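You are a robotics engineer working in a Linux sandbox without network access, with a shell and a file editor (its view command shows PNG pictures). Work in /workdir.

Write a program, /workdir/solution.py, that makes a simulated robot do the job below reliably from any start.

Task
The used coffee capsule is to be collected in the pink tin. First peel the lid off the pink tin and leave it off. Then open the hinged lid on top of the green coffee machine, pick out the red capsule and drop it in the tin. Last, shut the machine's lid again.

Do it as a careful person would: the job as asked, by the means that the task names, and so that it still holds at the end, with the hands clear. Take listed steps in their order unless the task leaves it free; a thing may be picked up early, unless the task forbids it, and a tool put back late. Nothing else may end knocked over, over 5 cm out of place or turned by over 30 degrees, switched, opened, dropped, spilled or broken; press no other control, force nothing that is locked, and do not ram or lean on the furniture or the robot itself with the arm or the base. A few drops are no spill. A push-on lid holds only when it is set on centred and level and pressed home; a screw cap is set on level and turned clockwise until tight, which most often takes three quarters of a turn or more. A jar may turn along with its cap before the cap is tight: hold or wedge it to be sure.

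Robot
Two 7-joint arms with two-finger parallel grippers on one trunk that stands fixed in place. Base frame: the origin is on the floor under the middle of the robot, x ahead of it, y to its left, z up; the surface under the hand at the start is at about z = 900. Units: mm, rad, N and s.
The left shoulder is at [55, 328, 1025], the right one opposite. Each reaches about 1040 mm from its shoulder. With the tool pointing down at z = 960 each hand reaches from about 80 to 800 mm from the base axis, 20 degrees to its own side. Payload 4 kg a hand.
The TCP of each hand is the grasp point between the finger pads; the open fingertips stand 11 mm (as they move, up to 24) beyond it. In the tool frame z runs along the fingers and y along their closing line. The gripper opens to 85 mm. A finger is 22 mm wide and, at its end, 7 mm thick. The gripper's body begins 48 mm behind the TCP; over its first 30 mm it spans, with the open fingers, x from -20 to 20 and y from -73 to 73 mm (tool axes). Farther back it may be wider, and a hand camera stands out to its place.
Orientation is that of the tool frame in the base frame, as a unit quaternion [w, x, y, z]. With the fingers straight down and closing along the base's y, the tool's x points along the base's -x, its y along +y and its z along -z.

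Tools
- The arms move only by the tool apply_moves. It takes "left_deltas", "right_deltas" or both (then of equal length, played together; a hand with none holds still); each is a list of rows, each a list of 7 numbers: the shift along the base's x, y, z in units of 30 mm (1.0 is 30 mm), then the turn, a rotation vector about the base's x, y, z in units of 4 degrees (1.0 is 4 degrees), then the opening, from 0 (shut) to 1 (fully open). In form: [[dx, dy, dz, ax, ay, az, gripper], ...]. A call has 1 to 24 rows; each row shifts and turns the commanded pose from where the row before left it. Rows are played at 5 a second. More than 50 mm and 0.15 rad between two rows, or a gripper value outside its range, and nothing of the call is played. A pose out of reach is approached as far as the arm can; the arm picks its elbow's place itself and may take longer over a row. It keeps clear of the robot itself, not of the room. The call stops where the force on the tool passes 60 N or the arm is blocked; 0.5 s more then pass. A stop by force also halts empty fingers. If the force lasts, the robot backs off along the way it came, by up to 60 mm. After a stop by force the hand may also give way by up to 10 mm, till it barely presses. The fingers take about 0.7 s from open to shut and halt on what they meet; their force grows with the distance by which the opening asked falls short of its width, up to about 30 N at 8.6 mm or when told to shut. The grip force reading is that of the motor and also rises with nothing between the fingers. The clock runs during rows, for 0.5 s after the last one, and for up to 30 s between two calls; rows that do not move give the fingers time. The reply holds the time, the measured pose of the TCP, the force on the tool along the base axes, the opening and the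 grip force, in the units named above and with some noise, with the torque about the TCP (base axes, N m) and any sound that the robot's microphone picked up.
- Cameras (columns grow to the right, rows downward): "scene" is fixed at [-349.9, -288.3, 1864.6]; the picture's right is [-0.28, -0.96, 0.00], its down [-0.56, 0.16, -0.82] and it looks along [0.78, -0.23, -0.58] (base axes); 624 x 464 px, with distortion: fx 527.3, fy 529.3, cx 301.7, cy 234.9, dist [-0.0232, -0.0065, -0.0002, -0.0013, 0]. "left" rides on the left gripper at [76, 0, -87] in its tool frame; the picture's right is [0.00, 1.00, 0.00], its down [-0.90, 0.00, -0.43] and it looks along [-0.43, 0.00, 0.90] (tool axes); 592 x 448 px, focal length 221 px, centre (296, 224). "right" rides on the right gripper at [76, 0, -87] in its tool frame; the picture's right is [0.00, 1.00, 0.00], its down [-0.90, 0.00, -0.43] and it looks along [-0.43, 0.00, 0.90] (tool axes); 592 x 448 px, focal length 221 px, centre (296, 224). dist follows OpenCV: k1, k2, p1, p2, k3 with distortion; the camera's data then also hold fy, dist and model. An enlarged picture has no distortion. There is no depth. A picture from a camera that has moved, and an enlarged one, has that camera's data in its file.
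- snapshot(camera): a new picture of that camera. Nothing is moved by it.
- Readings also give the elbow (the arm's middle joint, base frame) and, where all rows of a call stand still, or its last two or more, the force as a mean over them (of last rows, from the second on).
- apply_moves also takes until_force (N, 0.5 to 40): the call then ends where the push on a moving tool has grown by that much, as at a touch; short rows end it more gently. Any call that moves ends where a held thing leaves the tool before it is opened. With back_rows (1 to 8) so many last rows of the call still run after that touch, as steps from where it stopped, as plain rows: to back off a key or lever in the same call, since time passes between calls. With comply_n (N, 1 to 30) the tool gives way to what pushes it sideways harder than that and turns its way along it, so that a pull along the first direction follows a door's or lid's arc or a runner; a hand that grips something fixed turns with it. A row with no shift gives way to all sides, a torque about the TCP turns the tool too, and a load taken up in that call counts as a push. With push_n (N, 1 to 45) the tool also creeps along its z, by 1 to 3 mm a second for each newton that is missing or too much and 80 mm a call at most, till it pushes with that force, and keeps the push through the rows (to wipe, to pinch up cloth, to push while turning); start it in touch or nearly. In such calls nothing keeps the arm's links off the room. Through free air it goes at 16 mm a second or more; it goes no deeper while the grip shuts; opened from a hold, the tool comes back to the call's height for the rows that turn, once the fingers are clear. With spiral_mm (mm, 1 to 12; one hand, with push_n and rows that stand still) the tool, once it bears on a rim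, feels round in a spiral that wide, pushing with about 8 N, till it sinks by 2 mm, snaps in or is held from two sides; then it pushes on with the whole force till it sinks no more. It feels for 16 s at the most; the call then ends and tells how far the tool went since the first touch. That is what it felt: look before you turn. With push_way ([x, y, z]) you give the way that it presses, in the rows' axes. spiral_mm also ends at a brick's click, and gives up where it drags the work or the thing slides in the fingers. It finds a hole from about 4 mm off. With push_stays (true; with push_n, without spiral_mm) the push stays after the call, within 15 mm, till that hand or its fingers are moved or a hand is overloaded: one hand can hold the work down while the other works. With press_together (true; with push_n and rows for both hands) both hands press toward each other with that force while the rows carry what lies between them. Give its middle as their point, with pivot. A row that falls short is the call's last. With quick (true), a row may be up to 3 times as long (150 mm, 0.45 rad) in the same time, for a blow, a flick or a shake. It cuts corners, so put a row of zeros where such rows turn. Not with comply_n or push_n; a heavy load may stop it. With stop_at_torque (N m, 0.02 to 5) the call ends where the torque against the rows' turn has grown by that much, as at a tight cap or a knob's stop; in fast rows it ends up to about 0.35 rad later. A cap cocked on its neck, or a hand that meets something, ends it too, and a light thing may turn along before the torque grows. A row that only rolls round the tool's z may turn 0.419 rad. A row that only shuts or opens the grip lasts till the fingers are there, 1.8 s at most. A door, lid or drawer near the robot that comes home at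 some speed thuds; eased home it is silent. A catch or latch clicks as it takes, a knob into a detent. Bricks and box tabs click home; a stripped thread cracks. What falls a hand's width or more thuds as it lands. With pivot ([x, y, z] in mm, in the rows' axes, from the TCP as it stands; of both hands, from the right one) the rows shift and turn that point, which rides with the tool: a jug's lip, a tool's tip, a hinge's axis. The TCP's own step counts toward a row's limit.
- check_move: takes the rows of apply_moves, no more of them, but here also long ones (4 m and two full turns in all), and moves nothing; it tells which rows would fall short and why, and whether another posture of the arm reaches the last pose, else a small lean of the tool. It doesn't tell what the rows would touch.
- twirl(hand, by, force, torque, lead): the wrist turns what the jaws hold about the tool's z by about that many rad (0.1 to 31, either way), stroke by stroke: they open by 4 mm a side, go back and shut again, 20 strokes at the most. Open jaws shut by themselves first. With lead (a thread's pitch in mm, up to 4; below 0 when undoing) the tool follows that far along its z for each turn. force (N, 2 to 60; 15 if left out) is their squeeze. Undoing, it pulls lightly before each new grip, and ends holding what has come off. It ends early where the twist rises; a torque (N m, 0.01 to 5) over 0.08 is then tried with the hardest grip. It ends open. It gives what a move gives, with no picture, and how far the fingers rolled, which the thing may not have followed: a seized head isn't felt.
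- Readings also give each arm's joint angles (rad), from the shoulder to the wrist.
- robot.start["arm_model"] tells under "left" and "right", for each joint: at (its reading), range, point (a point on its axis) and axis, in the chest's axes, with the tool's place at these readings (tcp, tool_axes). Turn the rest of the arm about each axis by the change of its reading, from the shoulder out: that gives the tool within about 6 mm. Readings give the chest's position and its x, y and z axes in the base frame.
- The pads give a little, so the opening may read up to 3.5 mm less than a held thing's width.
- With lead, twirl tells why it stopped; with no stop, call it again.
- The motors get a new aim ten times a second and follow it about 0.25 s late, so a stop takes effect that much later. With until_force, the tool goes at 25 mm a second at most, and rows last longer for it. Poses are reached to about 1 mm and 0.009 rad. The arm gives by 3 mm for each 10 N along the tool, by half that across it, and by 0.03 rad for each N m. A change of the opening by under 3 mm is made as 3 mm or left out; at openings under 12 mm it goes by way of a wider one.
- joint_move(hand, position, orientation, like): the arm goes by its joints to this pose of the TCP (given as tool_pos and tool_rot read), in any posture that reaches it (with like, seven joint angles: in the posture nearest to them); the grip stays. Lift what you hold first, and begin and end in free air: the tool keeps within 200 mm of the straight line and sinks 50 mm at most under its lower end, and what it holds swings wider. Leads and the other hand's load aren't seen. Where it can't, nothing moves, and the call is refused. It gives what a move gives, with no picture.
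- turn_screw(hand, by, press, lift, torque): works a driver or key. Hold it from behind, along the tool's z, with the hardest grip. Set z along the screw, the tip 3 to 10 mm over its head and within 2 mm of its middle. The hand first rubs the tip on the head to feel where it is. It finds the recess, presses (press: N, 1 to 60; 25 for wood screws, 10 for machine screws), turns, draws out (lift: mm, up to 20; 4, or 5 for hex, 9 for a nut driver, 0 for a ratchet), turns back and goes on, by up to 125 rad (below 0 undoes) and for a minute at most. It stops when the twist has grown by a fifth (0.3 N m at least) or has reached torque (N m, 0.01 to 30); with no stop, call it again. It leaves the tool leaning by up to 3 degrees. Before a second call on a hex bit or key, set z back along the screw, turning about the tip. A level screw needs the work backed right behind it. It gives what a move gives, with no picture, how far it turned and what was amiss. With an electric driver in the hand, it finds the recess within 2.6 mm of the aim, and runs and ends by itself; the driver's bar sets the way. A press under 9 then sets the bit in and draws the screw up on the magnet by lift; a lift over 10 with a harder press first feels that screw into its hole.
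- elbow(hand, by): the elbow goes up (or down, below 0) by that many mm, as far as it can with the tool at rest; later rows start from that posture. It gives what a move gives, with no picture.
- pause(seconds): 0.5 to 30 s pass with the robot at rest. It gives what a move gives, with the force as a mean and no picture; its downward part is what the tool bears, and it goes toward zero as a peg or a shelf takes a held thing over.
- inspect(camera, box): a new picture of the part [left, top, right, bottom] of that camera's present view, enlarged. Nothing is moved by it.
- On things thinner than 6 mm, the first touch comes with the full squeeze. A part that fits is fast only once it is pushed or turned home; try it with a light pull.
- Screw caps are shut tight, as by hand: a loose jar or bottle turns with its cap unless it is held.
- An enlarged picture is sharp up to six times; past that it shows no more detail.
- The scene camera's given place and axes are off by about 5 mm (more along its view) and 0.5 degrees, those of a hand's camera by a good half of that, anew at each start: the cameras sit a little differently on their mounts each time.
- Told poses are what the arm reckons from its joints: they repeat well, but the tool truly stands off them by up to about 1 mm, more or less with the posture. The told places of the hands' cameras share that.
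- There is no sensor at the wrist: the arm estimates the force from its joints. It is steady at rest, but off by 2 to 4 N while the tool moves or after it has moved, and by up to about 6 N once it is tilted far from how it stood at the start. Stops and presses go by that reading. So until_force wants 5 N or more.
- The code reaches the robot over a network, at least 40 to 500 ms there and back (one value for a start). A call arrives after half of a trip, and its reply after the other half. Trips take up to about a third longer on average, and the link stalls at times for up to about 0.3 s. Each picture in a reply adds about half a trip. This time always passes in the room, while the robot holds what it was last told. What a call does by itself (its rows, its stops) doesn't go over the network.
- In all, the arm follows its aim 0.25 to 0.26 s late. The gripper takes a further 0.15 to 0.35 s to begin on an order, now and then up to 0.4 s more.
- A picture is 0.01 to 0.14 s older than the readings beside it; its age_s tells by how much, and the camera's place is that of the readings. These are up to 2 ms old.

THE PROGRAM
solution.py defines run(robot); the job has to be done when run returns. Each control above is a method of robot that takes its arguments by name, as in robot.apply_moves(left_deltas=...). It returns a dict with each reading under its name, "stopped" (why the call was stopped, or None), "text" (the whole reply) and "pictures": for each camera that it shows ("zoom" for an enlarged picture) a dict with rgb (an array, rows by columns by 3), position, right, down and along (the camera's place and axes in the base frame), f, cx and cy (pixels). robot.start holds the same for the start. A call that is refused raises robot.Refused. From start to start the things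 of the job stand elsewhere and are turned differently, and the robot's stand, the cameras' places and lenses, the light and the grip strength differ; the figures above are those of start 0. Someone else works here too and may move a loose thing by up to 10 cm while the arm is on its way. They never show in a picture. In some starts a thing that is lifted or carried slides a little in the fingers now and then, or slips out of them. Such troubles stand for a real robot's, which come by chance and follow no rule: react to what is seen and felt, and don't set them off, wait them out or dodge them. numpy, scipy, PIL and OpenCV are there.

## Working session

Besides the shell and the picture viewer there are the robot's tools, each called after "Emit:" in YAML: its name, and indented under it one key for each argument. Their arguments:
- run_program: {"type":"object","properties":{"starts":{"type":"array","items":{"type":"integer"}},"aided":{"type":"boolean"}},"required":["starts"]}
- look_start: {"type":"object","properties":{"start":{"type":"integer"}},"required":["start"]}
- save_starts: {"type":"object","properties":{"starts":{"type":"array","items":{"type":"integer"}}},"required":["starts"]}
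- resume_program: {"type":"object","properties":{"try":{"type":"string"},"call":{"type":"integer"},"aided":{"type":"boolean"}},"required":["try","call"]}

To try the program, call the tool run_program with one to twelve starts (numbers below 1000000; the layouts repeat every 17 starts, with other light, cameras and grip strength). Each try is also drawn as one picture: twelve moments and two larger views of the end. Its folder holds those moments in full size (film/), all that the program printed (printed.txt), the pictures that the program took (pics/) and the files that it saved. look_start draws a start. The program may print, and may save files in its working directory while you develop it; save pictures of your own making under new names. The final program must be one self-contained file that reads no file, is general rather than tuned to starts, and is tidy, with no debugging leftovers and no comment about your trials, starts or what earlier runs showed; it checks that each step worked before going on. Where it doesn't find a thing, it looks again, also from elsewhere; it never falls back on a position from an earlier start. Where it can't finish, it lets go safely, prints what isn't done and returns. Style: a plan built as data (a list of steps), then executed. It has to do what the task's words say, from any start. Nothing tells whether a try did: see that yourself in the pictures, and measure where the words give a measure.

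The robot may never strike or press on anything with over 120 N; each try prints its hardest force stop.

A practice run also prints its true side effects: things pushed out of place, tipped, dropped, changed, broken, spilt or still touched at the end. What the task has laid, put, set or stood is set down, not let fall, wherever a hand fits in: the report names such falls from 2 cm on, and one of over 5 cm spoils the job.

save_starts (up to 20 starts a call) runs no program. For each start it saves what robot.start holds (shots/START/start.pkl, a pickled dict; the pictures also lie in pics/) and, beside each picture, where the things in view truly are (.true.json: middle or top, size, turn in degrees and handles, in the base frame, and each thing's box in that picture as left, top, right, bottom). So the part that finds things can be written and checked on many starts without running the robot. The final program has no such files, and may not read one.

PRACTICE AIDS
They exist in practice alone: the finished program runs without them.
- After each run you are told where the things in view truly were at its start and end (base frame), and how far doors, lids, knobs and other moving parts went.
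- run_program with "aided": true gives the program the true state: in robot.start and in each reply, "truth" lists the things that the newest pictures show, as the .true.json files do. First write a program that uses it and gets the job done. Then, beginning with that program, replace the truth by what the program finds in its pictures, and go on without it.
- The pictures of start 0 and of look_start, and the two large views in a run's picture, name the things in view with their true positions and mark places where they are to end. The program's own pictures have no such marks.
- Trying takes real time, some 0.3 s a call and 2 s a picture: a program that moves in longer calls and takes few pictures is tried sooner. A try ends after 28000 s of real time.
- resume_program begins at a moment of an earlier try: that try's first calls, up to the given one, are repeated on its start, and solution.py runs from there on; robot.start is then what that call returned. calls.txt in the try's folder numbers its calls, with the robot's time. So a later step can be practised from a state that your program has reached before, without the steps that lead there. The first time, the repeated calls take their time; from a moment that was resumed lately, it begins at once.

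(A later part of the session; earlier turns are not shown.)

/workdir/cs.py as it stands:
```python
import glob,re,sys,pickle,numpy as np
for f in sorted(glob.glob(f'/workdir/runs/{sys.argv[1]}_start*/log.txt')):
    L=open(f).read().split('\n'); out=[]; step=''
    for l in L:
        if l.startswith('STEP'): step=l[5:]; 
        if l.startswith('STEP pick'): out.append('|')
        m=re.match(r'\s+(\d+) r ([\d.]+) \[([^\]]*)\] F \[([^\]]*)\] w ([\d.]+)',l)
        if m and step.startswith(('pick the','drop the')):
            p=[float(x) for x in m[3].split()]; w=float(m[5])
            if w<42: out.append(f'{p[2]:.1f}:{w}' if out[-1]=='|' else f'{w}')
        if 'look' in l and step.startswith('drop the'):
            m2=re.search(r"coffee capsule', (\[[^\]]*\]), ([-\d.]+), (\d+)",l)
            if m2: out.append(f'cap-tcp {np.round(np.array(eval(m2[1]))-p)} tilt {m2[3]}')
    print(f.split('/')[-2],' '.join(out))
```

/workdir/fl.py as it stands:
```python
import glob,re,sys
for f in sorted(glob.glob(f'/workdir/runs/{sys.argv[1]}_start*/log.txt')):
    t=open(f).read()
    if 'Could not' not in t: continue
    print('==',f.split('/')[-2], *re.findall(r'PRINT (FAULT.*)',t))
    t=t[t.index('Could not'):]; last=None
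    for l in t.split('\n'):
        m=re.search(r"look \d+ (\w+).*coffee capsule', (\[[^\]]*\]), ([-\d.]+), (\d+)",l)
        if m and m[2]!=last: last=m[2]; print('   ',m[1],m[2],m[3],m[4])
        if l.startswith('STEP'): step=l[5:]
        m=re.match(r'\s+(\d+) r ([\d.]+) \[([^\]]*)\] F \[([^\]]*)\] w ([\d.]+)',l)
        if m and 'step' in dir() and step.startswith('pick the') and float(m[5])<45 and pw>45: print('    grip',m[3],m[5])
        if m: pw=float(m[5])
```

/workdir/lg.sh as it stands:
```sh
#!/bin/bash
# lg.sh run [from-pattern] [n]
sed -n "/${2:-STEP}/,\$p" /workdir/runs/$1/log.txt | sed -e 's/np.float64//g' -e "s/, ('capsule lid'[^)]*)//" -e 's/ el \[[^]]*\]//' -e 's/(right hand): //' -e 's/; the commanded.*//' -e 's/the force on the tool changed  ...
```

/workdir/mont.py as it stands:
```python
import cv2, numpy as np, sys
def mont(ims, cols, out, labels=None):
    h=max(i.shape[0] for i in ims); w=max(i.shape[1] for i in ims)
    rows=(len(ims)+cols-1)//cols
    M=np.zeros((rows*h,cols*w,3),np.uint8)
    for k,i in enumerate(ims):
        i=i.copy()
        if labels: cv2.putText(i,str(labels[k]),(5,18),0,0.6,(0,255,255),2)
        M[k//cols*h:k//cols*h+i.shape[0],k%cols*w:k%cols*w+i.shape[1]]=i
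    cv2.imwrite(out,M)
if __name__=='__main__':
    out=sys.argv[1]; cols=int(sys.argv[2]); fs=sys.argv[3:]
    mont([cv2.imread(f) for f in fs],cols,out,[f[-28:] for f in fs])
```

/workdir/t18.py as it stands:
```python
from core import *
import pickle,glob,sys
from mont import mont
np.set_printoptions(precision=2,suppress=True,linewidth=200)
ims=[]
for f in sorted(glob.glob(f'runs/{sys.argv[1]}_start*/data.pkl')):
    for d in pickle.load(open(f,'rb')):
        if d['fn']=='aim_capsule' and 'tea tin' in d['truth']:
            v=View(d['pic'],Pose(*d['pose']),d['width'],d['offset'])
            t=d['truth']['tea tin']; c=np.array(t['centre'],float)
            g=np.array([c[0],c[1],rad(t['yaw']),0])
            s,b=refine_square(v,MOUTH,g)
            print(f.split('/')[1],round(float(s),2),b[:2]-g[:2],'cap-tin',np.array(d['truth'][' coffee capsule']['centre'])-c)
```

Emit:
run_program:
  starts: [51,52,53,56,57,58,59,60,61,64,65,72]
  aided: true

```text
start 51: the program ran to its end; ended at 181 s after 87 calls; force stops 0; side effects: none; picture: runs/027_start51/film.png
truly, at the start (base frame, mm): tea tin middle [313.0, -572.0, 956.0], turned -69.0 degrees; capsule lid middle [777.0, -532.0, 1113.0], turned to -0.0 degrees (shut 0.0, open 95.0); teacup middle [147.0, -707.0, 931.0], turned -154.0 degrees; lid middle [313.0, -572.0, 1007.0], turned -69.0 degrees; espresso cup middle [223.0, -831.0, 928.0], turned -144.0 degrees; waste knob middle [518.0, 229.0, 908.0], turned to -0.0 degrees (shut 0.0, open 70.0); saucer middle [0.0, -737.0, 910.0], turned -164.0 degrees; espresso cup middle [132.0, -877.0, 928.0], turned 166.0 degrees; mild roast coffee capsule middle [30.0, -883.0, 913.0], turned -90.0 degrees; ramekin middle [260.0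, -767.0, 1456.0], turned -165.0 degrees; mild roast coffee capsule middle [47.0, -942.0, 913.0], turned -90.0 degrees; dark roast coffee capsule middle [-30.0, -899.0, 913.0], turned -90.0 degrees; dark roast coffee capsule middle [-13.0, -959.0, 913.0], turned -90.0 degrees; strawberry jam jar middle [368.0, -748.0, 1484.0], turned -165.0 degrees; decaf coffee capsule middle [-89.0, -916.0, 913.0], turned -90.0 degrees
truly, at the end (base frame, mm): tea tin middle [312.0, -555.0, 956.0], turned -68.0 degrees; capsule lid middle [777.0, -532.0, 1113.0], turned to -0.0 degrees (shut 0.0, open 95.0); cup stand middle [739.0, -492.0, 920.0], turned -137.0 degrees; kitchen roll middle [917.0, -437.0, 1040.0], turned -90.0 degrees; waste knob middle [518.0, 229.0, 908.0], turned to -0.0 degrees (shut 0.0, open 70.0); large cup button middle [854.0, -633.0, 1130.0], slid to -0.0 (shut 0.0, open 2.0); small cup button middle [872.0, -616.0, 1130.0], slid to -0.0 (shut 0.0, open 2.0); coffee machine middle [835.0, -595.0, 1014.0], turned -137.0 degrees; lid middle [456.0, -466.0, 909.0], turned -68.0 degrees; small white pot middle [761.0, -562.0, 1445.0], turned -90.0 degrees; charger cord middle [964.0, -504.0, 1079.0]; slatted wooden block middle [953.0, -283.0, 1031.0], turned -91.0 degrees; sweetener box middle [816.0, -559.0, 1451.0], turned -165.0 degrees; honey jar middle [713.0, -615.0, 1471.0], turned -145.0 degrees; kitchen roll holder middle [917.0, -437.0, 1064.0], turned -104.0 degrees; small cream jug middle [868.0, -540.0, 1455.0], turned -118.0 degrees
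truly, parts that move: capsule lid turns from 0 (shut) to 95 (open) degrees: -0 at the start, -0 to 94.8 on the way, -0 at the end; waste knob turns from 0 (shut) to 70 (open) degrees: -0 at the start, -0 to -0 on the way, -0 at the end; large cup button slides from 0 (shut) to 2 (open) mm: -0 at the start, -0 to -0 on the way, -0 at the end; small cup button slides from 0 (shut) to 2 (open) mm: -0 at the start, -0 to -0 on the way, -0 at the end; frother button slides from 0 (shut) to 2 (open) mm: -0 at the start, -0 to -0 on the way, -0 at the end
180 Done: the capsule is in the open tin and the machine's lid is shut.

start 52: the program ran to its end; ended at 164 s after 86 calls; force stops 0; side effects: none; picture: runs/027_start52/film.png
truly, at the start (base frame, mm): tea tin middle [273.0, -632.0, 956.0], turned 92.0 degrees; capsule lid middle [727.0, -582.0, 1113.0], turned to -0.0 degrees (shut 0.0, open 95.0); lid middle [273.0, -632.0, 1007.0], turned 92.0 degrees; teacup middle [276.0, -757.0, 931.0], turned -154.0 degrees; saucer middle [129.0, -787.0, 910.0], turned -164.0 degrees; waste knob middle [468.0, 179.0, 908.0], turned to -0.0 degrees (shut 0.0, open 70.0); mild roast coffee capsule middle [159.0, -933.0, 913.0], turned -90.0 degrees; espresso cup middle [260.0, -927.0, 928.0], turned 166.0 degrees; espresso cup middle [352.0, -881.0, 928.0], turned -144.0 degrees; ramekin middle [210.0, -817.0, 1456.0], turned -165.0 degrees; dark roast coffee capsule middle [99.0, -949.0, 913.0], turned -90.0 degrees; decaf coffee capsule middle [39.0, -966.0, 913.0], turned -90.0 degrees; mild roast coffee capsule middle [175.0, -992.0, 913.0], turned -90.0 degrees; strawberry jam jar middle [318.0, -798.0, 1484.0], turned -165.0 degrees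; dark roast coffee capsule middle [115.0, -1009.0, 913.0], turned -90.0 degrees; decaf coffee capsule middle [56.0, -1026.0, 913.0], turned -90.0 degrees
truly, at the end (base frame, mm): tea tin middle [277.0, -610.0, 956.0], turned 93.0 degrees; capsule lid middle [727.0, -581.0, 1113.0], turned to -0.0 degrees (shut 0.0, open 95.0);  coffee capsule middle [269.0, -609.0, 917.0], turned 107.0 degrees; cup stand middle [689.0, -542.0, 920.0], turned -137.0 degrees; kitchen roll middle [867.0, -487.0, 1040.0], turned -90.0 degrees; waste knob middle [468.0, 179.0, 908.0], turned to -0.0 degrees (shut 0.0, open 70.0); lid middle [438.0, -539.0, 909.0], turned 93.0 degrees; large cup button middle [805.0, -682.0, 1130.0], slid to -0.0 (shut 0.0, open 2.0); small cup button middle [822.0, -666.0, 1130.0], slid to -0.0 (shut 0.0, open 2.0); coffee machine middle [786.0, -644.0, 1014.0], turned -137.0 degrees; small white pot middle [711.0, -612.0, 1445.0], turned -90.0 degrees; charger cord middle [914.0, -554.0, 1079.0]; slatted wooden block middle [903.0, -333.0, 1031.0], turned -91.0 degrees; sweetener box middle [766.0, -609.0, 1451.0], turned -165.0 degrees; honey jar middle [663.0, -665.0, 1471.0], turned -145.0 degrees; kitchen roll holder middle [867.0, -487.0, 1064.0], turned -104.0 degrees
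truly, parts that move: capsule lid turns from 0 (shut) to 95 (open) degrees: -0 at the start, -0 to 95 on the way, -0 at the end; waste knob turns from 0 (shut) to 70 (open) degrees: -0 at the start, -0 to -0 on the way, -0 at the end; frother button slides from 0 (shut) to 2 (open) mm: -0 at the start, -0 to -0 on the way, -0 at the end; large cup button slides from 0 (shut) to 2 (open) mm: -0 at the start, -0 to -0 on the way, -0 at the end; small cup button slides from 0 (shut) to 2 (open) mm: -0 at the start, -0 to -0 on the way, -0 at the end
164 Done: the capsule is in the open tin and the machine's lid is shut.

start 53: the program ran to its end; ended at 166 s after 83 calls; force stops 0; side effects: none; picture: runs/027_start53/film.png
truly, at the start (base frame, mm): tea tin middle [254.0, -440.0, 956.0], turned -97.0 degrees; capsule lid middle [777.0, -532.0, 1113.0], turned to -0.0 degrees (shut 0.0, open 95.0); lid middle [254.0, -440.0, 1007.0], turned -97.0 degrees; waste knob middle [518.0, 229.0, 908.0], turned to -0.0 degrees (shut 0.0, open 70.0); teacup middle [253.0, -566.0, 931.0], turned -154.0 degrees; espresso cup middle [329.0, -690.0, 928.0], turned -144.0 degrees; saucer middle [106.0, -597.0, 910.0], turned -164.0 degrees
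truly, at the end (base frame, mm): tea tin middle [254.0, -440.0, 956.0], turned -96.0 degrees; capsule lid middle [777.0, -532.0, 1113.0], turned to -0.0 degrees (shut 0.0, open 95.0); cup stand middle [739.0, -492.0, 920.0], turned -137.0 degrees; kitchen roll middle [917.0, -437.0, 1040.0], turned -90.0 degrees; waste knob middle [518.0, 229.0, 908.0], turned to -0.0 degrees (shut 0.0, open 70.0); large cup button middle [854.0, -633.0, 1130.0], slid to -0.0 (shut 0.0, open 2.0); small cup button middle [872.0, -616.0, 1130.0], slid to -0.0 (shut 0.0, open 2.0); coffee machine middle [835.0, -595.0, 1014.0], turned -137.0 degrees; small white pot middle [761.0, -562.0, 1445.0], turned -90.0 degrees; lid middle [420.0, -450.0, 909.0], turned -97.0 degrees; charger cord middle [964.0, -504.0, 1079.0]; slatted wooden block middle [953.0, -283.0, 1031.0], turned -91.0 degrees; sweetener box middle [816.0, -559.0, 1451.0], turned -165.0 degrees; honey jar middle [713.0, -615.0, 1471.0], turned -145.0 degrees; small cream jug middle [868.0, -540.0, 1455.0], turned -118.0 degrees; kitchen roll holder middle [917.0, -437.0, 1064.0], turned -104.0 degrees
truly, parts that move: capsule lid turns from 0 (shut) to 95 (open) degrees: -0 at the start, -0 to 94.9 on the way, -0 at the end; waste knob turns from 0 (shut) to 70 (open) degrees: -0 at the start, -0 to -0 on the way, -0 at the end; small cup button slides from 0 (shut) to 2 (open) mm: -0 at the start, -0 to -0 on the way, -0 at the end; large cup button slides from 0 (shut) to 2 (open) mm: -0 at the start, -0 to -0 on the way, -0 at the end; frother button slides from 0 (shut) to 2 (open) mm: -0 at the start, -0 to -0 on the way, -0 at the end
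166 Done: the capsule is in the open tin and the machine's lid is shut.

start 56: the program ran to its end; ended at 221 s after 102 calls; force stops 0; side effects: none; picture: runs/027_start56/film.png
truly, at the start (base frame, mm): tea tin middle [438.0, -554.0, 956.0], turned 44.0 degrees; capsule lid middle [777.0, -532.0, 1113.0], turned to -0.0 degrees (shut 0.0, open 95.0); lid middle [438.0, -554.0, 1007.0], turned 44.0 degrees; waste knob middle [518.0, 229.0, 908.0], turned to -0.0 degrees (shut 0.0, open 70.0); teacup middle [362.0, -707.0, 931.0], turned -154.0 degrees
truly, at the end (base frame, mm): tea tin middle [438.0, -553.0, 956.0], turned 28.0 degrees; capsule lid middle [776.0, -532.0, 1113.0], turned to -0.0 degrees (shut 0.0, open 95.0); cup stand middle [739.0, -492.0, 920.0], turned -137.0 degrees; kitchen roll middle [917.0, -437.0, 1040.0], turned -90.0 degrees; waste knob middle [518.0, 229.0, 908.0], turned to -0.0 degrees (shut 0.0, open 70.0); large cup button middle [854.0, -633.0, 1130.0], slid to -0.0 (shut 0.0, open 2.0); small cup button middle [872.0, -616.0, 1130.0], slid to -0.0 (shut 0.0, open 2.0); coffee machine middle [835.0, -595.0, 1014.0], turned -137.0 degrees; small white pot middle [761.0, -562.0, 1445.0], turned -90.0 degrees; charger cord middle [964.0, -504.0, 1079.0]; slatted wooden block middle [953.0, -283.0, 1031.0], turned -91.0 degrees; sweetener box middle [816.0, -559.0, 1451.0], turned -165.0 degrees; honey jar middle [713.0, -615.0, 1471.0], turned -145.0 degrees; kitchen roll holder middle [917.0, -437.0, 1064.0], turned -104.0 degrees; small cream jug middle [868.0, -540.0, 1455.0], turned -118.0 degrees; ristretto coffee capsule middle [816.0, -559.0, 1482.0], turned -90.0 degrees
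truly, parts that move: capsule lid turns from 0 (shut) to 95 (open) degrees: -0 at the start, -0 to 93.7 on the way, -0 at the end; waste knob turns from 0 (shut) to 70 (open) degrees: -0 at the start, -0 to -0 on the way, -0 at the end; frother button slides from 0 (shut) to 2 (open) mm: -0 at the start, -0 to -0 on the way, -0 at the end; large cup button slides from 0 (shut) to 2 (open) mm: -0 at the start, -0 to -0 on the way, -0 at the end; small cup button slides from 0 (shut) to 2 (open) mm: -0 at the start, -0 to -0 on the way, -0 at the end
146 Could not pick the capsule: stopped in row 4 (right hand): the held thing left the tool; the commanded pose is now the measured one
221 Done: the capsule is in the open tin and the machine's lid is shut.

start 57: the program ran to its end; ended at 183 s after 95 calls; force stops 0; side effects: none; picture: runs/027_start57/film.png
truly, at the start (base frame, mm): tea tin middle [406.0, -542.0, 956.0], turned -124.0 degrees; capsule lid middle [777.0, -532.0, 1113.0], turned to -0.0 degrees (shut 0.0, open 95.0); lid middle [406.0, -542.0, 1007.0], turned -124.0 degrees; waste knob middle [518.0, 229.0, 908.0], turned to -0.0 degrees (shut 0.0, open 70.0); teacup middle [253.0, -624.0, 931.0], turned -154.0 degrees
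truly, at the end (base frame, mm): tea tin middle [407.0, -542.0, 956.0], turned -125.0 degrees; capsule lid middle [777.0, -532.0, 1113.0], turned to -0.0 degrees (shut 0.0, open 95.0); lid middle [522.0, -394.0, 909.0], turned -154.0 degrees; cup stand middle [739.0, -492.0, 920.0], turned -137.0 degrees; kitchen roll middle [917.0, -437.0, 1040.0], turned -90.0 degrees; large cup button middle [854.0, -633.0, 1130.0], slid to -0.0 (shut 0.0, open 2.0); small cup button middle [872.0, -616.0, 1130.0], slid to -0.0 (shut 0.0, open 2.0); waste knob middle [518.0, 229.0, 908.0], turned to -0.0 degrees (shut 0.0, open 70.0); coffee machine middle [835.0, -595.0, 1014.0], turned -137.0 degrees; small white pot middle [761.0, -562.0, 1445.0], turned -90.0 degrees; charger cord middle [964.0, -504.0, 1079.0]; slatted wooden block middle [953.0, -283.0, 1031.0], turned -91.0 degrees; sweetener box middle [816.0, -559.0, 1451.0], turned -165.0 degrees; honey jar middle [713.0, -615.0, 1471.0], turned -145.0 degrees; kitchen roll holder middle [917.0, -437.0, 1064.0], turned -104.0 degrees; small cream jug middle [868.0, -540.0, 1455.0], turned -118.0 degrees
truly, parts that move: capsule lid turns from 0 (shut) to 95 (open) degrees: -0 at the start, -0 to 94.9 on the way, -0 at the end; waste knob turns from 0 (shut) to 70 (open) degrees: -0 at the start, -0 to -0 on the way, -0 at the end; frother button slides from 0 (shut) to 2 (open) mm: -0 at the start, -0 to -0 on the way, -0 at the end; large cup button slides from 0 (shut) to 2 (open) mm: -0 at the start, -0 to -0 on the way, -0 at the end; small cup button slides from 0 (shut) to 2 (open) mm: -0 at the start, -0 to -0 on the way, -0 at the end
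183 Done: the capsule is in the open tin and the machine's lid is shut.

start 58: the program ran to its end; ended at 168 s after 83 calls; force stops 0; side effects: none; picture: runs/027_start58/film.png
truly, at the start (base frame, mm): tea tin middle [409.0, -442.0, 956.0], turned 179.0 degrees; capsule lid middle [777.0, -532.0, 1113.0], turned to -0.0 degrees (shut 0.0, open 95.0); lid middle [409.0, -442.0, 1007.0], turned 179.0 degrees; waste knob middle [518.0, 229.0, 908.0], turned to -0.0 degrees (shut 0.0, open 70.0); teacup middle [253.0, -650.0, 931.0], turned -154.0 degrees
truly, at the end (base frame, mm): tea tin middle [410.0, -442.0, 956.0], turned 179.0 degrees; capsule lid middle [777.0, -532.0, 1113.0], turned to -0.0 degrees (shut 0.0, open 95.0); cup stand middle [739.0, -492.0, 920.0], turned -137.0 degrees; kitchen roll middle [917.0, -437.0, 1040.0], turned -90.0 degrees; large cup button middle [854.0, -633.0, 1130.0], slid to -0.0 (shut 0.0, open 2.0); small cup button middle [872.0, -616.0, 1130.0], slid to -0.0 (shut 0.0, open 2.0); waste knob middle [518.0, 229.0, 908.0], turned to -0.0 degrees (shut 0.0, open 70.0); coffee machine middle [835.0, -595.0, 1014.0], turned -137.0 degrees; small white pot middle [761.0, -562.0, 1445.0], turned -90.0 degrees; charger cord middle [964.0, -504.0, 1079.0]; slatted wooden block middle [953.0, -283.0, 1031.0], turned -91.0 degrees; sweetener box middle [816.0, -559.0, 1451.0], turned -165.0 degrees; honey jar middle [713.0, -615.0, 1471.0], turned -145.0 degrees; kitchen roll holder middle [917.0, -437.0, 1064.0], turned -104.0 degrees; small cream jug middle [868.0, -540.0, 1455.0], turned -118.0 degrees; ristretto coffee capsule middle [816.0, -559.0, 1482.0], turned -90.0 degrees
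truly, parts that move: capsule lid turns from 0 (shut) to 95 (open) degrees: -0 at the start, -0 to 94.5 on the way, -0 at the end; waste knob turns from 0 (shut) to 70 (open) degrees: -0 at the start, -0 to -0 on the way, -0 at the end; frother button slides from 0 (shut) to 2 (open) mm: -0 at the start, -0 to -0 on the way, -0 at the end; small cup button slides from 0 (shut) to 2 (open) mm: -0 at the start, -0 to -0 on the way, -0 at the end; large cup button slides from 0 (shut) to 2 (open) mm: -0 at the start, -0 to -0 on the way, -0 at the end
168 Done: the capsule is in the open tin and the machine's lid is shut.

start 59: the program ran to its end; ended at 153 s after 83 calls; force stops 0; side effects: none; picture: runs/027_start59/film.png
truly, at the start (base frame, mm): tea tin middle [451.0, -428.0, 956.0], turned 168.0 degrees; capsule lid middle [777.0, -532.0, 1113.0], turned to -0.0 degrees (shut 0.0, open 95.0); lid middle [451.0, -428.0, 1007.0], turned 168.0 degrees; waste knob middle [518.0, 229.0, 908.0], turned to -0.0 degrees (shut 0.0, open 70.0); teacup middle [253.0, -606.0, 931.0], turned -154.0 degrees; espresso cup middle [329.0, -730.0, 928.0], turned -144.0 degrees
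truly, at the end (base frame, mm): tea tin middle [451.0, -428.0, 956.0], turned 168.0 degrees; capsule lid middle [777.0, -532.0, 1113.0], turned to -0.0 degrees (shut 0.0, open 95.0); cup stand middle [739.0, -492.0, 920.0], turned -137.0 degrees; kitchen roll middle [917.0, -437.0, 1040.0], turned -90.0 degrees; waste knob middle [518.0, 229.0, 908.0], turned to -0.0 degrees (shut 0.0, open 70.0); small cup button middle [872.0, -616.0, 1130.0], slid to -0.0 (shut 0.0, open 2.0); large cup button middle [854.0, -633.0, 1130.0], slid to -0.0 (shut 0.0, open 2.0); coffee machine middle [835.0, -595.0, 1014.0], turned -137.0 degrees; small white pot middle [761.0, -562.0, 1445.0], turned -90.0 degrees; charger cord middle [964.0, -504.0, 1079.0]; slatted wooden block middle [953.0, -283.0, 1031.0], turned -91.0 degrees; sweetener box middle [816.0, -559.0, 1451.0], turned -165.0 degrees; honey jar middle [713.0, -615.0, 1471.0], turned -145.0 degrees; kitchen roll holder middle [917.0, -437.0, 1064.0], turned -104.0 degrees; small cream jug middle [868.0, -540.0, 1455.0], turned -118.0 degrees; ristretto coffee capsule middle [816.0, -559.0, 1482.0], turned -90.0 degrees
truly, parts that move: capsule lid turns from 0 (shut) to 95 (open) degrees: -0 at the start, -0 to 95 on the way, -0 at the end; waste knob turns from 0 (shut) to 70 (open) degrees: -0 at the start, -0 to -0 on the way, -0 at the end; frother button slides from 0 (shut) to 2 (open) mm: -0 at the start, -0 to -0 on the way, -0 at the end; small cup button slides from 0 (shut) to 2 (open) mm: -0 at the start, -0 to -0 on the way, -0 at the end; large cup button slides from 0 (shut) to 2 (open) mm: -0 at the start, -0 to -0 on the way, -0 at the end
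154 Done: the capsule is in the open tin and the machine's lid is shut.

start 60: the program ran to its end; ended at 154 s after 84 calls; force stops 0; side effects: none; picture: runs/027_start60/film.png
truly, at the start (base frame, mm): tea tin middle [356.0, -520.0, 956.0], turned -159.0 degrees; capsule lid middle [777.0, -532.0, 1113.0], turned to -0.0 degrees (shut 0.0, open 95.0); teacup middle [253.0, -663.0, 931.0], turned -154.0 degrees; saucer middle [106.0, -694.0, 910.0], turned -164.0 degrees; lid middle [356.0, -520.0, 1007.0], turned -159.0 degrees; espresso cup middle [238.0, -833.0, 928.0], turned 166.0 degrees; waste knob middle [518.0, 229.0, 908.0], turned to -0.0 degrees (shut 0.0, open 70.0); mild roast coffee capsule middle [136.0, -839.0, 913.0], turned -90.0 degrees; espresso cup middle [329.0, -787.0, 928.0], turned -144.0 degrees; dark roast coffee capsule middle [76.0, -856.0, 913.0], turned -90.0 degrees; mild roast coffee capsule middle [153.0, -899.0, 913.0], turned -90.0 degrees; decaf coffee capsule middle [17.0, -872.0, 913.0], turned -90.0 degrees; dark roast coffee capsule middle [93.0, -915.0, 913.0], turned -90.0 degrees; ramekin middle [260.0, -767.0, 1456.0], turned -165.0 degrees; decaf coffee capsule middle [33.0, -932.0, 913.0], turned -90.0 degrees; strawberry jam jar middle [368.0, -748.0, 1484.0], turned -165.0 degrees
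truly, at the end (base frame, mm): tea tin middle [355.0, -520.0, 956.0], turned -159.0 degrees; capsule lid middle [777.0, -532.0, 1113.0], turned to -0.0 degrees (shut 0.0, open 95.0); cup stand middle [739.0, -492.0, 920.0], turned -137.0 degrees; lid middle [491.0, -410.0, 909.0], turned -159.0 degrees; kitchen roll middle [917.0, -437.0, 1040.0], turned -90.0 degrees; waste knob middle [518.0, 229.0, 908.0], turned to -0.0 degrees (shut 0.0, open 70.0); large cup button middle [854.0, -633.0, 1130.0], slid to -0.0 (shut 0.0, open 2.0); small cup button middle [872.0, -616.0, 1130.0], slid to -0.0 (shut 0.0, open 2.0); coffee machine middle [835.0, -595.0, 1014.0], turned -137.0 degrees; small white pot middle [761.0, -562.0, 1445.0], turned -90.0 degrees; charger cord middle [964.0, -504.0, 1079.0]; slatted wooden block middle [953.0, -283.0, 1031.0], turned -91.0 degrees; sweetener box middle [816.0, -559.0, 1451.0], turned -165.0 degrees; honey jar middle [713.0, -615.0, 1471.0], turned -145.0 degrees; kitchen roll holder middle [917.0, -437.0, 1064.0], turned -104.0 degrees; small cream jug middle [868.0, -540.0, 1455.0], turned -118.0 degrees
truly, parts that move: capsule lid turns from 0 (shut) to 95 (open) degrees: -0 at the start, -0 to 94.8 on the way, -0 at the end; waste knob turns from 0 (shut) to 70 (open) degrees: -0 at the start, -0 to -0 on the way, -0 at the end; frother button slides from 0 (shut) to 2 (open) mm: -0 at the start, -0 to -0 on the way, -0 at the end; small cup button slides from 0 (shut) to 2 (open) mm: -0 at the start, -0 to -0 on the way, -0 at the end; large cup button slides from 0 (shut) to 2 (open) mm: -0 at the start, -0 to -0 on the way, -0 at the end
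154 Done: the capsule is in the open tin and the machine's lid is shut.

start 61: the program ran to its end; ended at 174 s after 88 calls; force stops 0; side effects: none; picture: runs/027_start61/film.png
truly, at the start (base frame, mm): tea tin middle [396.0, -420.0, 956.0], turned 54.0 degrees; capsule lid middle [777.0, -532.0, 1113.0], turned to -0.0 degrees (shut 0.0, open 95.0); lid middle [396.0, -420.0, 1007.0], turned 54.0 degrees; waste knob middle [518.0, 229.0, 908.0], turned to -0.0 degrees (shut 0.0, open 70.0); teacup middle [253.0, -677.0, 931.0], turned -154.0 degrees
truly, at the end (base frame, mm): tea tin middle [349.0, -470.0, 956.0], turned 71.0 degrees; capsule lid middle [777.0, -532.0, 1113.0], turned to -0.0 degrees (shut 0.0, open 95.0); cup stand middle [739.0, -492.0, 920.0], turned -137.0 degrees; kitchen roll middle [917.0, -437.0, 1040.0], turned -90.0 degrees; small cup button middle [872.0, -616.0, 1130.0], slid to -0.0 (shut 0.0, open 2.0); large cup button middle [854.0, -633.0, 1130.0], slid to -0.0 (shut 0.0, open 2.0); waste knob middle [518.0, 229.0, 908.0], turned to -0.0 degrees (shut 0.0, open 70.0); coffee machine middle [835.0, -595.0, 1014.0], turned -137.0 degrees; small white pot middle [761.0, -562.0, 1445.0], turned -90.0 degrees; charger cord middle [964.0, -504.0, 1079.0]; slatted wooden block middle [953.0, -283.0, 1031.0], turned -91.0 degrees; sweetener box middle [816.0, -559.0, 1451.0], turned -165.0 degrees; honey jar middle [713.0, -615.0, 1471.0], turned -145.0 degrees; kitchen roll holder middle [917.0, -437.0, 1064.0], turned -104.0 degrees; small cream jug middle [868.0, -540.0, 1455.0], turned -118.0 degrees; ristretto coffee capsule middle [816.0, -559.0, 1482.0], turned -90.0 degrees
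truly, parts that move: capsule lid turns from 0 (shut) to 95 (open) degrees: -0 at the start, -0 to 94.9 on the way, -0 at the end; waste knob turns from 0 (shut) to 70 (open) degrees: -0 at the start, -0 to -0 on the way, -0 at the end; frother button slides from 0 (shut) to 2 (open) mm: -0 at the start, -0 to -0 on the way, -0 at the end; large cup button slides from 0 (shut) to 2 (open) mm: -0 at the start, -0 to -0 on the way, -0 at the end; small cup button slides from 0 (shut) to 2 (open) mm: -0 at the start, -0 to -0 on the way, -0 at the end
67 Could not lay the lid aside: stopped in row 9 (right hand): the held thing left the tool; the commanded pose is now the measured one
174 Done: the capsule is in the open tin and the machine's lid is shut.

start 64: the program ran to its end; ended at 194 s after 87 calls; force stops 0; side effects: none; picture: runs/027_start64/film.png
truly, at the start (base frame, mm): tea tin middle [123.0, -521.0, 956.0], turned -104.0 degrees; capsule lid middle [777.0, -532.0, 1113.0], turned to -0.0 degrees (shut 0.0, open 95.0); lid middle [123.0, -521.0, 1007.0], turned -104.0 degrees; teacup middle [204.0, -707.0, 931.0], turned -154.0 degrees; saucer middle [57.0, -737.0, 910.0], turned -164.0 degrees; waste knob middle [518.0, 229.0, 908.0], turned to -0.0 degrees (shut 0.0, open 70.0); espresso cup middle [281.0, -831.0, 928.0], turned -144.0 degrees; espresso cup middle [189.0, -877.0, 928.0], turned 166.0 degrees; mild roast coffee capsule middle [87.0, -883.0, 913.0], turned -90.0 degrees; dark roast coffee capsule middle [28.0, -899.0, 913.0], turned -90.0 degrees; mild roast coffee capsule middle [104.0, -942.0, 913.0], turned -90.0 degrees; decaf coffee capsule middle [-32.0, -916.0, 913.0], turned -90.0 degrees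; dark roast coffee capsule middle [44.0, -959.0, 913.0], turned -90.0 degrees; strawberry jam jar middle [368.0, -748.0, 1484.0], turned -165.0 degrees; decaf coffee capsule middle [-16.0, -976.0, 913.0], turned -90.0 degrees
truly, at the end (base frame, mm): tea tin middle [124.0, -523.0, 956.0], turned -120.0 degrees; capsule lid middle [777.0, -532.0, 1113.0], turned to -0.0 degrees (shut 0.0, open 95.0); cup stand middle [739.0, -492.0, 920.0], turned -137.0 degrees; kitchen roll middle [917.0, -437.0, 1040.0], turned -90.0 degrees; waste knob middle [518.0, 229.0, 908.0], turned to -0.0 degrees (shut 0.0, open 70.0); large cup button middle [854.0, -633.0, 1130.0], slid to -0.0 (shut 0.0, open 2.0); small cup button middle [872.0, -616.0, 1130.0], slid to -0.0 (shut 0.0, open 2.0); coffee machine middle [835.0, -595.0, 1014.0], turned -137.0 degrees; small white pot middle [761.0, -562.0, 1445.0], turned -90.0 degrees; charger cord middle [964.0, -504.0, 1079.0]; slatted wooden block middle [953.0, -283.0, 1031.0], turned -91.0 degrees; sweetener box middle [816.0, -559.0, 1451.0], turned -165.0 degrees; honey jar middle [713.0, -615.0, 1471.0], turned -145.0 degrees; kitchen roll holder middle [917.0, -437.0, 1064.0], turned -104.0 degrees; small cream jug middle [868.0, -540.0, 1455.0], turned -118.0 degrees; ristretto coffee capsule middle [816.0, -559.0, 1482.0], turned -90.0 degrees
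truly, parts that move: capsule lid turns from 0 (shut) to 95 (open) degrees: -0 at the start, -0 to 94.8 on the way, -0 at the end; waste knob turns from 0 (shut) to 70 (open) degrees: -0 at the start, -0 to -0 on the way, -0 at the end; small cup button slides from 0 (shut) to 2 (open) mm: -0 at the start, -0 to -0 on the way, -0 at the end; large cup button slides from 0 (shut) to 2 (open) mm: -0 at the start, -0 to -0 on the way, -0 at the end; frother button slides from 0 (shut) to 2 (open) mm: -0 at the start, -0 to -0 on the way, -0 at the end
194 Done: the capsule is in the open tin and the machine's lid is shut.

start 65: the program ran to its end; ended at 157 s after 86 calls; force stops 0; side effects: none; picture: runs/027_start65/film.png
truly, at the start (base frame, mm): tea tin middle [413.0, -470.0, 956.0], turned 43.0 degrees; capsule lid middle [777.0, -532.0, 1113.0], turned to -0.0 degrees (shut 0.0, open 95.0); lid middle [413.0, -470.0, 1007.0], turned 43.0 degrees; waste knob middle [518.0, 229.0, 908.0], turned to -0.0 degrees (shut 0.0, open 70.0); teacup middle [362.0, -707.0, 931.0], turned -154.0 degrees
truly, at the end (base frame, mm): tea tin middle [412.0, -468.0, 956.0], turned 28.0 degrees; capsule lid middle [777.0, -532.0, 1113.0], turned to 0.0 degrees (shut 0.0, open 95.0);  coffee capsule middle [416.0, -473.0, 917.0], turned -130.0 degrees; cup stand middle [739.0, -492.0, 920.0], turned -137.0 degrees; kitchen roll middle [917.0, -437.0, 1040.0], turned -90.0 degrees; waste knob middle [518.0, 229.0, 908.0], turned to -0.0 degrees (shut 0.0, open 70.0); large cup button middle [854.0, -633.0, 1130.0], slid to -0.0 (shut 0.0, open 2.0); small cup button middle [872.0, -616.0, 1130.0], slid to -0.0 (shut 0.0, open 2.0);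 coffee machine middle [835.0, -595.0, 1014.0], turned -137.0 degrees; small white pot middle [761.0, -562.0, 1445.0], turned -90.0 degrees; charger cord middle [964.0, -504.0, 1079.0]; slatted wooden block middle [953.0, -283.0, 1031.0], turned -91.0 degrees; sweetener box middle [816.0, -559.0, 1451.0], turned -165.0 degrees; honey jar middle [713.0, -615.0, 1471.0], turned -145.0 degrees; kitchen roll holder middle [917.0, -437.0, 1064.0], turned -104.0 degrees; small cream jug middle [868.0, -540.0, 1455.0], turned -118.0 degrees
truly, parts that move: capsule lid turns from 0 (shut) to 95 (open) degrees: -0 at the start, -0 to 94.8 on the way, 0 at the end; waste knob turns from 0 (shut) to 70 (open) degrees: -0 at the start, -0 to -0 on the way, -0 at the end; small cup button slides from 0 (shut) to 2 (open) mm: -0 at the start, -0 to -0 on the way, -0 at the end; large cup button slides from 0 (shut) to 2 (open) mm: -0 at the start, -0 to -0 on the way, -0 at the end; frother button slides from 0 (shut) to 2 (open) mm: -0 at the start, -0 to -0 on the way, -0 at the end
157 Done: the capsule is in the open tin and the machine's lid is shut.

start 72: the program ran to its end; ended at 178 s after 97 calls; force stops 0; side effects: none; picture: runs/027_start72/film.png
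truly, at the start (base frame, mm): tea tin middle [-11.0, -721.0, 956.0], turned 9.0 degrees; capsule lid middle [208.0, -961.0, 1113.0], turned to -0.0 degrees (shut 0.0, open 95.0); lid middle [-11.0, -721.0, 1007.0], turned 9.0 degrees; cup stand middle [210.0, -906.0, 920.0], turned 178.0 degrees; teacup middle [-221.0, -779.0, 931.0], turned 161.0 degrees; coffee machine middle [205.0, -1046.0, 1014.0], turned 178.0 degrees; frother button middle [29.0, -1054.0, 954.0], slid to -0.0 (shut 0.0, open 2.0); frother lid middle [14.0, -1102.0, 1080.0], turned 163.0 degrees; espresso cup middle [-255.0, -921.0, 928.0], turned 171.0 degrees; small white pot middle [176.0, -971.0, 1445.0], turned -135.0 degrees; frother cord middle [-119.0, -1022.0, 909.0]
truly, at the end (base frame, mm): tea tin middle [-11.0, -721.0, 956.0], turned 8.0 degrees; capsule lid middle [208.0, -961.0, 1113.0], turned to -0.0 degrees (shut 0.0, open 95.0); lid middle [240.0, -701.0, 909.0], turned -21.0 degrees; cup stand middle [210.0, -906.0, 920.0], turned 178.0 degrees; kitchen roll middle [375.0, -993.0, 1040.0], turned -135.0 degrees; small cup button middle [216.0, -1088.0, 1130.0], slid to -0.0 (shut 0.0, open 2.0); large cup button middle [192.0, -1087.0, 1130.0], slid to -0.0 (shut 0.0, open 2.0); coffee machine middle [205.0, -1046.0, 1014.0], turned 178.0 degrees; small white pot middle [176.0, -971.0, 1445.0], turned -135.0 degrees; charger cord middle [360.0, -1073.0, 1079.0]; slatted wooden block middle [509.0, -909.0, 1031.0], turned -136.0 degrees; sweetener box middle [217.0, -1008.0, 1451.0], turned 150.0 degrees; honey jar middle [105.0, -974.0, 1471.0], turned 170.0 degrees; kitchen roll holder middle [375.0, -993.0, 1064.0], turned -149.0 degrees; small cream jug middle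 [267.0, -1031.0, 1455.0], turned -163.0 degrees; ristretto coffee capsule middle [217.0, -1008.0, 1482.0], turned -135.0 degrees
truly, parts that move: capsule lid turns from 0 (shut) to 95 (open) degrees: -0 at the start, -0 to 95 on the way, -0 at the end; frother button slides from 0 (shut) to 2 (open) mm: -0 at the start, -0 to -0 on the way, -0 at the end; tap spout turns from -15 (shut) to 95 (open) degrees: 0 at the start, 0 to 0 on the way, 0 at the end; tap lever turns from 0 (shut) to 30 (open) degrees: 0 at the start, 0 to 0 on the way, 0 at the end; waste knob turns from 0 (shut) to 70 (open) degrees: -0 at the start, -0 to -0 on the way, -0 at the end; small cup button slides from 0 (shut) to 2 (open) mm: -0 at the start, -0 to -0 on the way, -0 at the end; large cup button slides from 0 (shut) to 2 (open) mm: -0 at the start, -0 to -0 on the way, -0 at the end
178 Done: the capsule is in the open tin and the machine's lid is shut.
```

```bash
cd /workdir && ./lg.sh 027_start61 "STEP take the tin to" 62 170; python fl.py 027; python t18.py 027; python cs.py 027
```

```text
STEP take the tin to where both hands reach it
 19 r 32.8 [ 396.9 -418.1 1035.1] F [ 0.5 -1.2 2.3] w 85.3 q [-0.8 0.2 -0.6 1.8 0.1 1.3 -2. ] 
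 look 9 hover_over_tin [('tea tin', [396.0, -420.0, 956.0], 54.0, 0), ('lid', [396.0, -420.0, 1007.0], 54.0, 0)]
 21 r 34.2 [ 395.8 -421.7 1035. ] F [ 2.1 -0.4 1.3] w 85.3 q [-0.8 0.2 -0.6 1.8 0.1 1.3 -2. ] 
 22 r 36.1 [ 395.9 -421.5 1011.8] F [0.9 1.4 3.6] w 85.3 q [-0.8 0.2 -0.6 1.8 0.1 1.2 -2. ] 
 23 r 37.8 [ 395.5 -421.4 1012.2] F [-0.2 1.3 2.8] w 81.5 q [-0.8 0.2 -0.6 1.8 0.1 1.2 -2.1] 
 24 r 39.0 [ 395.2 -421.8 1019.2] F [-0.3 -0.3 -2.1] w 81.5 q [-0.8 0.2 -0.6 1.8 0.1 1.2 -2. ] 
 25 r 40.6 [ 396.7 -417.8 1019.2] F [ 0.4 0.8 -0.7] w 81.5 q [-0.8 0.2 -0.7 1.8 0.1 1.2 -1.8] 
 26 r 41.6 [ 396.8 -417.7 1012.5] F [0.8 0.5 0.1] w 81.5 q [-0.8 0.2 -0.7 1.8 0.1 1.2 -1.8] 
STEP hold the tin with the left hand
 27 l 54.3 [ 436.9 -308.2 1015.9] F [ 0.1 -0.4 3.1] w 85.3 q [ 1. 1. 0.8 1.2 1.3 -1.5 -1.2] 
 28 l 55.5 [ 422.9 -347.1 969.1] F [-0.1 0.3 3. ] w 85.3 q [ 1.1 1.1 0.8 1.2 1.2 -1.5 -1.2] 
 29 l 58.7 [ 401.1 -402.9 944.4] F [0.4 0.7 2.3] w 85.3 q [ 1.1 1.2 0.7 1.1 1.2 -1.4 -1.2] 
 30 l 60.6 [ 401.5 -403. 945.1] F [0.5 0.9 2.2] w 73.7 q [ 1.1 1.2 0.7 1.1 1.2 -1.4 -1.2] 
STEP peel the lid off the tin
 31 r 62.4 [ 396.6 -418.3 1016.5] F [-1.5 2.3 2.2] w 81.5 q [-0.8 0.3 -0.7 1.7 0.2 1.3 -1.8] pop
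 32 r 64.5 [ 396.6 -417.9 1043.3] F [ 1.1 0.2 -0.9] w 81.5 q [-0.9 0.2 -0.7 1.7 0.1 1.3 -1.8] 
STEP lay the lid aside
 33 r 67.1 [ 240.4 -484.2 1042.5] F [2. 1. 1.8] w 67.3 q [-1.2 -0.2 -0.4 2. -0.1 1.3 -1.1] stopped in row 9 the held thing left the tool
PRINT Could not lay the lid aside: stopped in row 9 the held thing left the tool
 34 r 68.7 [ 240.3 -484.1 1042.2] F [1.5 1. 1.8] w 85.3 q [-1.2 -0.2 -0.4 2. -0.1 1.3 -1.1] 
 35 r 69.5 [ 240.3 -484.4 1043.1] F [0.9 1.7 1.9] w 85.3 q [-1.2 -0.2 -0.4 2. -0.1 1.3 -1.1] 
 36 l 70.7 [ 401.4 -403.1 945.2] F [0.4 0.8 1.5] w 85.3 q [ 1.1 1.2 0.7 1.1 1.2 -1.4 -1.2] 
 37 l 73.8 [ 437.5 -307.7 1016.9] F [-1.3 0.5 0. ] w 85.3 q [ 1. 1. 0.8 1.2 1.3 -1.5 -1.2] 
 38 l 84.1 [ 361. 278.3 1190.2] F [1.4 0.8 1.8] w 85.3 q [ 0.2 -0.3 0. 1.7 0. 1.4 0. ] 
 39 r 87.3 [ 292.8 -528.2 1189.7] F [-0.2 1.4 2.6] w 85.3 q [-0.9 -0.3 -0.1 1.7 -0.1 1.4 0.1] 
 40 r 88.8 [ 292.2 -527.2 1190.1] F [-0.4 1.6 3.1] w 85.3 q [-0.7 -0.3 0. 1.7 0. 1.4 0. ] 
STEP look at the tin
 41 r 91.0 [ 353. -405.6 1074.9] F [-4.3 0.8 3.4] w 85.3 q [-0.5 -0.3 -0.2 2. -0.1 1. 0.1] 
 look 10 sight_tin [('tea tin', [361.0, -456.0, 956.0], 71.0, 0), ('lid', [254.0, -477.0, 909.0], 70.0, 0)]
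 43 r 92.7 [ 320.8 -436.3 1075. ] F [-2.1 1.5 1.4] w 85.3 q [-0.5 -0.3 -0.1 2.1 -0.1 1. 0.1] 
 look 11 sight_tin [('tea tin', [349.0, -470.0, 956.0], 71.0, 0), ('lid', [254.0, -477.0, 909.0], 70.0, 0)]
STEP see that the tin is open
 45 r 97.2 [ 350. -469. 1036.6] F [0.1 2.2 1.5] w 85.3 q [-0.7 0.1 -0.3 1.8 0. 1.3 -1.5] 
 look 12 hover_over_tin [('tea tin', [349.0, -470.0, 956.0], 71.0, 0), ('lid', [254.0, -477.0, 909.0], 70.0, 0)]
STEP draw the left hand back
STEP see that the tin stands open
 47 r 101.7 [ 309.7 -449.6 1075.3] F [0.2 1.6 1.3] w 85.3 q [-0.6 -0.3 -0.1 2.1 -0. 1. 0.1] 
 look 13 sight_tin [('tea tin', [349.0, -470.0, 956.0], 71.0, 0), ('lid', [254.0, -477.0, 909.0], 70.0, 0)]
STEP measure the machine
 49 r 105.8 [ 640. -394.7 1220.7] F [-5.8 1.9 2.5] w 85.3 q [-0.3 0.4 -1. 1.6 1.6 1.4 -1.8] 
 look 14 measure_machine [('tea tin', [349.0, -470.0, 956.0], 71.0, 0), ('lid', [254.0, -477.0, 909.0], 70.0, 0)]
 51 r 108.2 [ 686.3 -428.6 1113.6] F [-5.5 1. 1.9] w 85.3 q [-0.2 0.7 -0.8 1.8 2. 1.5 -2.2] 
 look 15 measure_machine [('tea tin', [349.0, -470.0, 956.0], 71.0, 0), ('lid', [254.0, -477.0, 909.0], 70.0, 0)]
STEP open the machine's lid
 53 r 110.0 [ 684.3 -428.9 1114.1] F [-4.1 2. 2. ] w 47.3 q [-0.2 0.7 -0.8 1.8 2. 1.5 -2.2] 
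 54 r 111.2 [ 704. -451.1 1109. ] F [-5.5 1.9 3.1] w 47.3 q [-0.3 0.7 -0.7 1.8 2. 1.5 -2.2] 
 55 r 112.8 [ 719.7 -467.4 1104.9] F [-5.6 1.3 2.4] w 47.3 q [-0.3 0.7 -0.7 1.7 2. 1.4 -2.2] 
 56 r 114.3 [ 719.2 -467.5 1104.4] F [-6.1 1.3 1.7] w 23.5 q [-0.3 0.7 -0.7 1.7 2.1 1.4 -2.2] 
 57 r 119.7 [ 804. -557.4 1271.3] F [ -7.6 0.8 -10.1] w 23.5 q [-0.4 0.7 -0.8 1.2 1.9 1.1 -1.6] 
 58 r 121.8 [ 803.4 -558.1 1271.9] F [-3.9 1.5 2.4] w 47.6 q [-0.4 0.7 -0.8 1.2 1.9 1.1 -1.6] 
 59 r 123.4 [ 757. -505.9 1287.5] F [-3.8 1.6 1.9] w 47.6 q [-0.3 0.6 -0.8 1.3 1.8 1.2 -1.7] 
STEP find the capsule
 60 r 125.0 [ 692.6 -438.9 1199.9] F [-5.8 1.9 2.1] w 47.6 q [-0.3 0.5 -0.8 1.7 1.9 1.4 -2. ] 
 61 r 126.4 [ 717.9 -464.3 1115.3] F [-5.1 0.5 2.8] w 47.6 q [-0.2 0.7 -0.7 1.8 2.1 1.5 -2.3] 
 look 16 sight_capsule [('tea tin', [349.0, -470.0, 956.0], 71.0, 0), ('lid', [254.0, -477.0, 909.0], 70.0, 0), (' coffee capsule', [787.0, -543.0, 1085.0], -90.0, 0)]
STEP pick the capsule
 63 r 131.0 [ 780.1 -531. 1103.9] F [-5.9 1.5 1.7] w 47.6 q [-0.3 0.8 -0.6 1.6 2.2 1.3 -2.2] 
 64 r 132.9 [ 779.7 -530.8 1100.6] F [-4.8 0.5 3.8] w 47.6 q [-0.3 0.8 -0.6 1.6 2.2 1.3 -2.2] stopped in row 6 TOUCH
 65 r 134.6 [ 779.6 -530.8 1100.6] F [-4.2 1.9 4. ] w 48.1 q [-0.3 0.8 -0.6 1.6 2.2 1.3 -2.2] stopped in row 5 TOUCH
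 66 r 135.4 [ 779.7 -530.8 1100.9] F [-5. 3.1 4.4] w 47.6 q [-0.3 0.8 -0.6 1.6 2.2 1.3 -2.2] 
 67 r 136.8 [ 779.9 -530.6 1101. ] F [-4.4 1.4 3.4] w 26.1 q [-0.3 0.8 -0.6 1.6 2.2 1.3 -2.2] 
== 027_start56
    sight_capsule [785.0, -541.0, 1085.0] -152.0 104
    grip  785.7 -542.1 1097.5 33.1
    aim_capsule [431.0, -548.0, 1071.0] -89.0 40
    sight_tin [431.0, -566.0, 917.0] 78.0 104
== 027_start61
    sight_capsule [787.0, -543.0, 1085.0] -90.0 0
    grip  779.9 -530.6 1101.  26.1
    aim_capsule [350.0, -470.0, 1055.0] -89.0 64
    sight_tin [364.0, -466.0, 917.0] -41.0 0
027_start51 0.75 [-1.7  -0.25] cap-tin [ -1.   1. 100.]
027_start52 0.75 [0.8 0.1] cap-tin [  2.   0. 104.]
027_start53 0.7 [-1.2  0.4] cap-tin [-2. -1. 95.]
027_start56 0.78 [ 0.55 -1.3 ] cap-tin [ -7.   5. 115.]
027_start57 0.69 [-1.85  2.35] cap-tin [  0.   1. 100.]
027_start58 0.7 [-0.5  -2.25] cap-tin [ -1.  -2. 101.]
027_start59 0.67 [-1.85  1.6 ] cap-tin [ 0.  3. 98.]
027_start60 0.77 [ 0.75 -1.7 ] cap-tin [ -2.  -1. 101.]
027_start61 0.68 [-3.85  0.5 ] cap-tin [ 1.  0. 99.]
027_start64 0.77 [-0.85  0.3 ] cap-tin [ -1.   1. 100.]
027_start65 0.74 [-0.9  0. ] cap-tin [-1.  1. 98.]
027_start72 0.74 [-0.55  1.35] cap-tin [ 0.  1. 98.]
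027_start51 | 1099.0:25.8 25.8 25.8 25.8 25.8
027_start52 | 1104.8:25.6 25.6 25.6 25.6 25.6
027_start53 | 1098.6:25.9 25.9 25.9 25.9 25.9
027_start56 | 1097.2:26.5 26.5 0.0 23.9 23.9 23.9 23.9 23.9 23.9 | 1097.5:33.1 33.1 33.1 33.1 33.1
027_start57 | 1099.3:39.9 26.1 26.1 26.1 26.1 26.1
027_start58 | 1099.5:26.0 26.0 26.0 26.0 25.6
027_start59 | 1100.0:25.9 25.9 25.9 25.9 25.9
027_start60 | 1100.0:25.5 25.5 25.5 25.5 25.5
027_start61 | 1101.0:26.1 26.1 26.1 26.1 26.1
027_start64 | 1099.4:25.9 25.9 25.9 25.9 25.9
027_start65 | 1100.0:25.9 25.9 25.9 25.9 25.6
027_start72 | 1099.6:25.8 25.8 25.8 25.8 25.8
```

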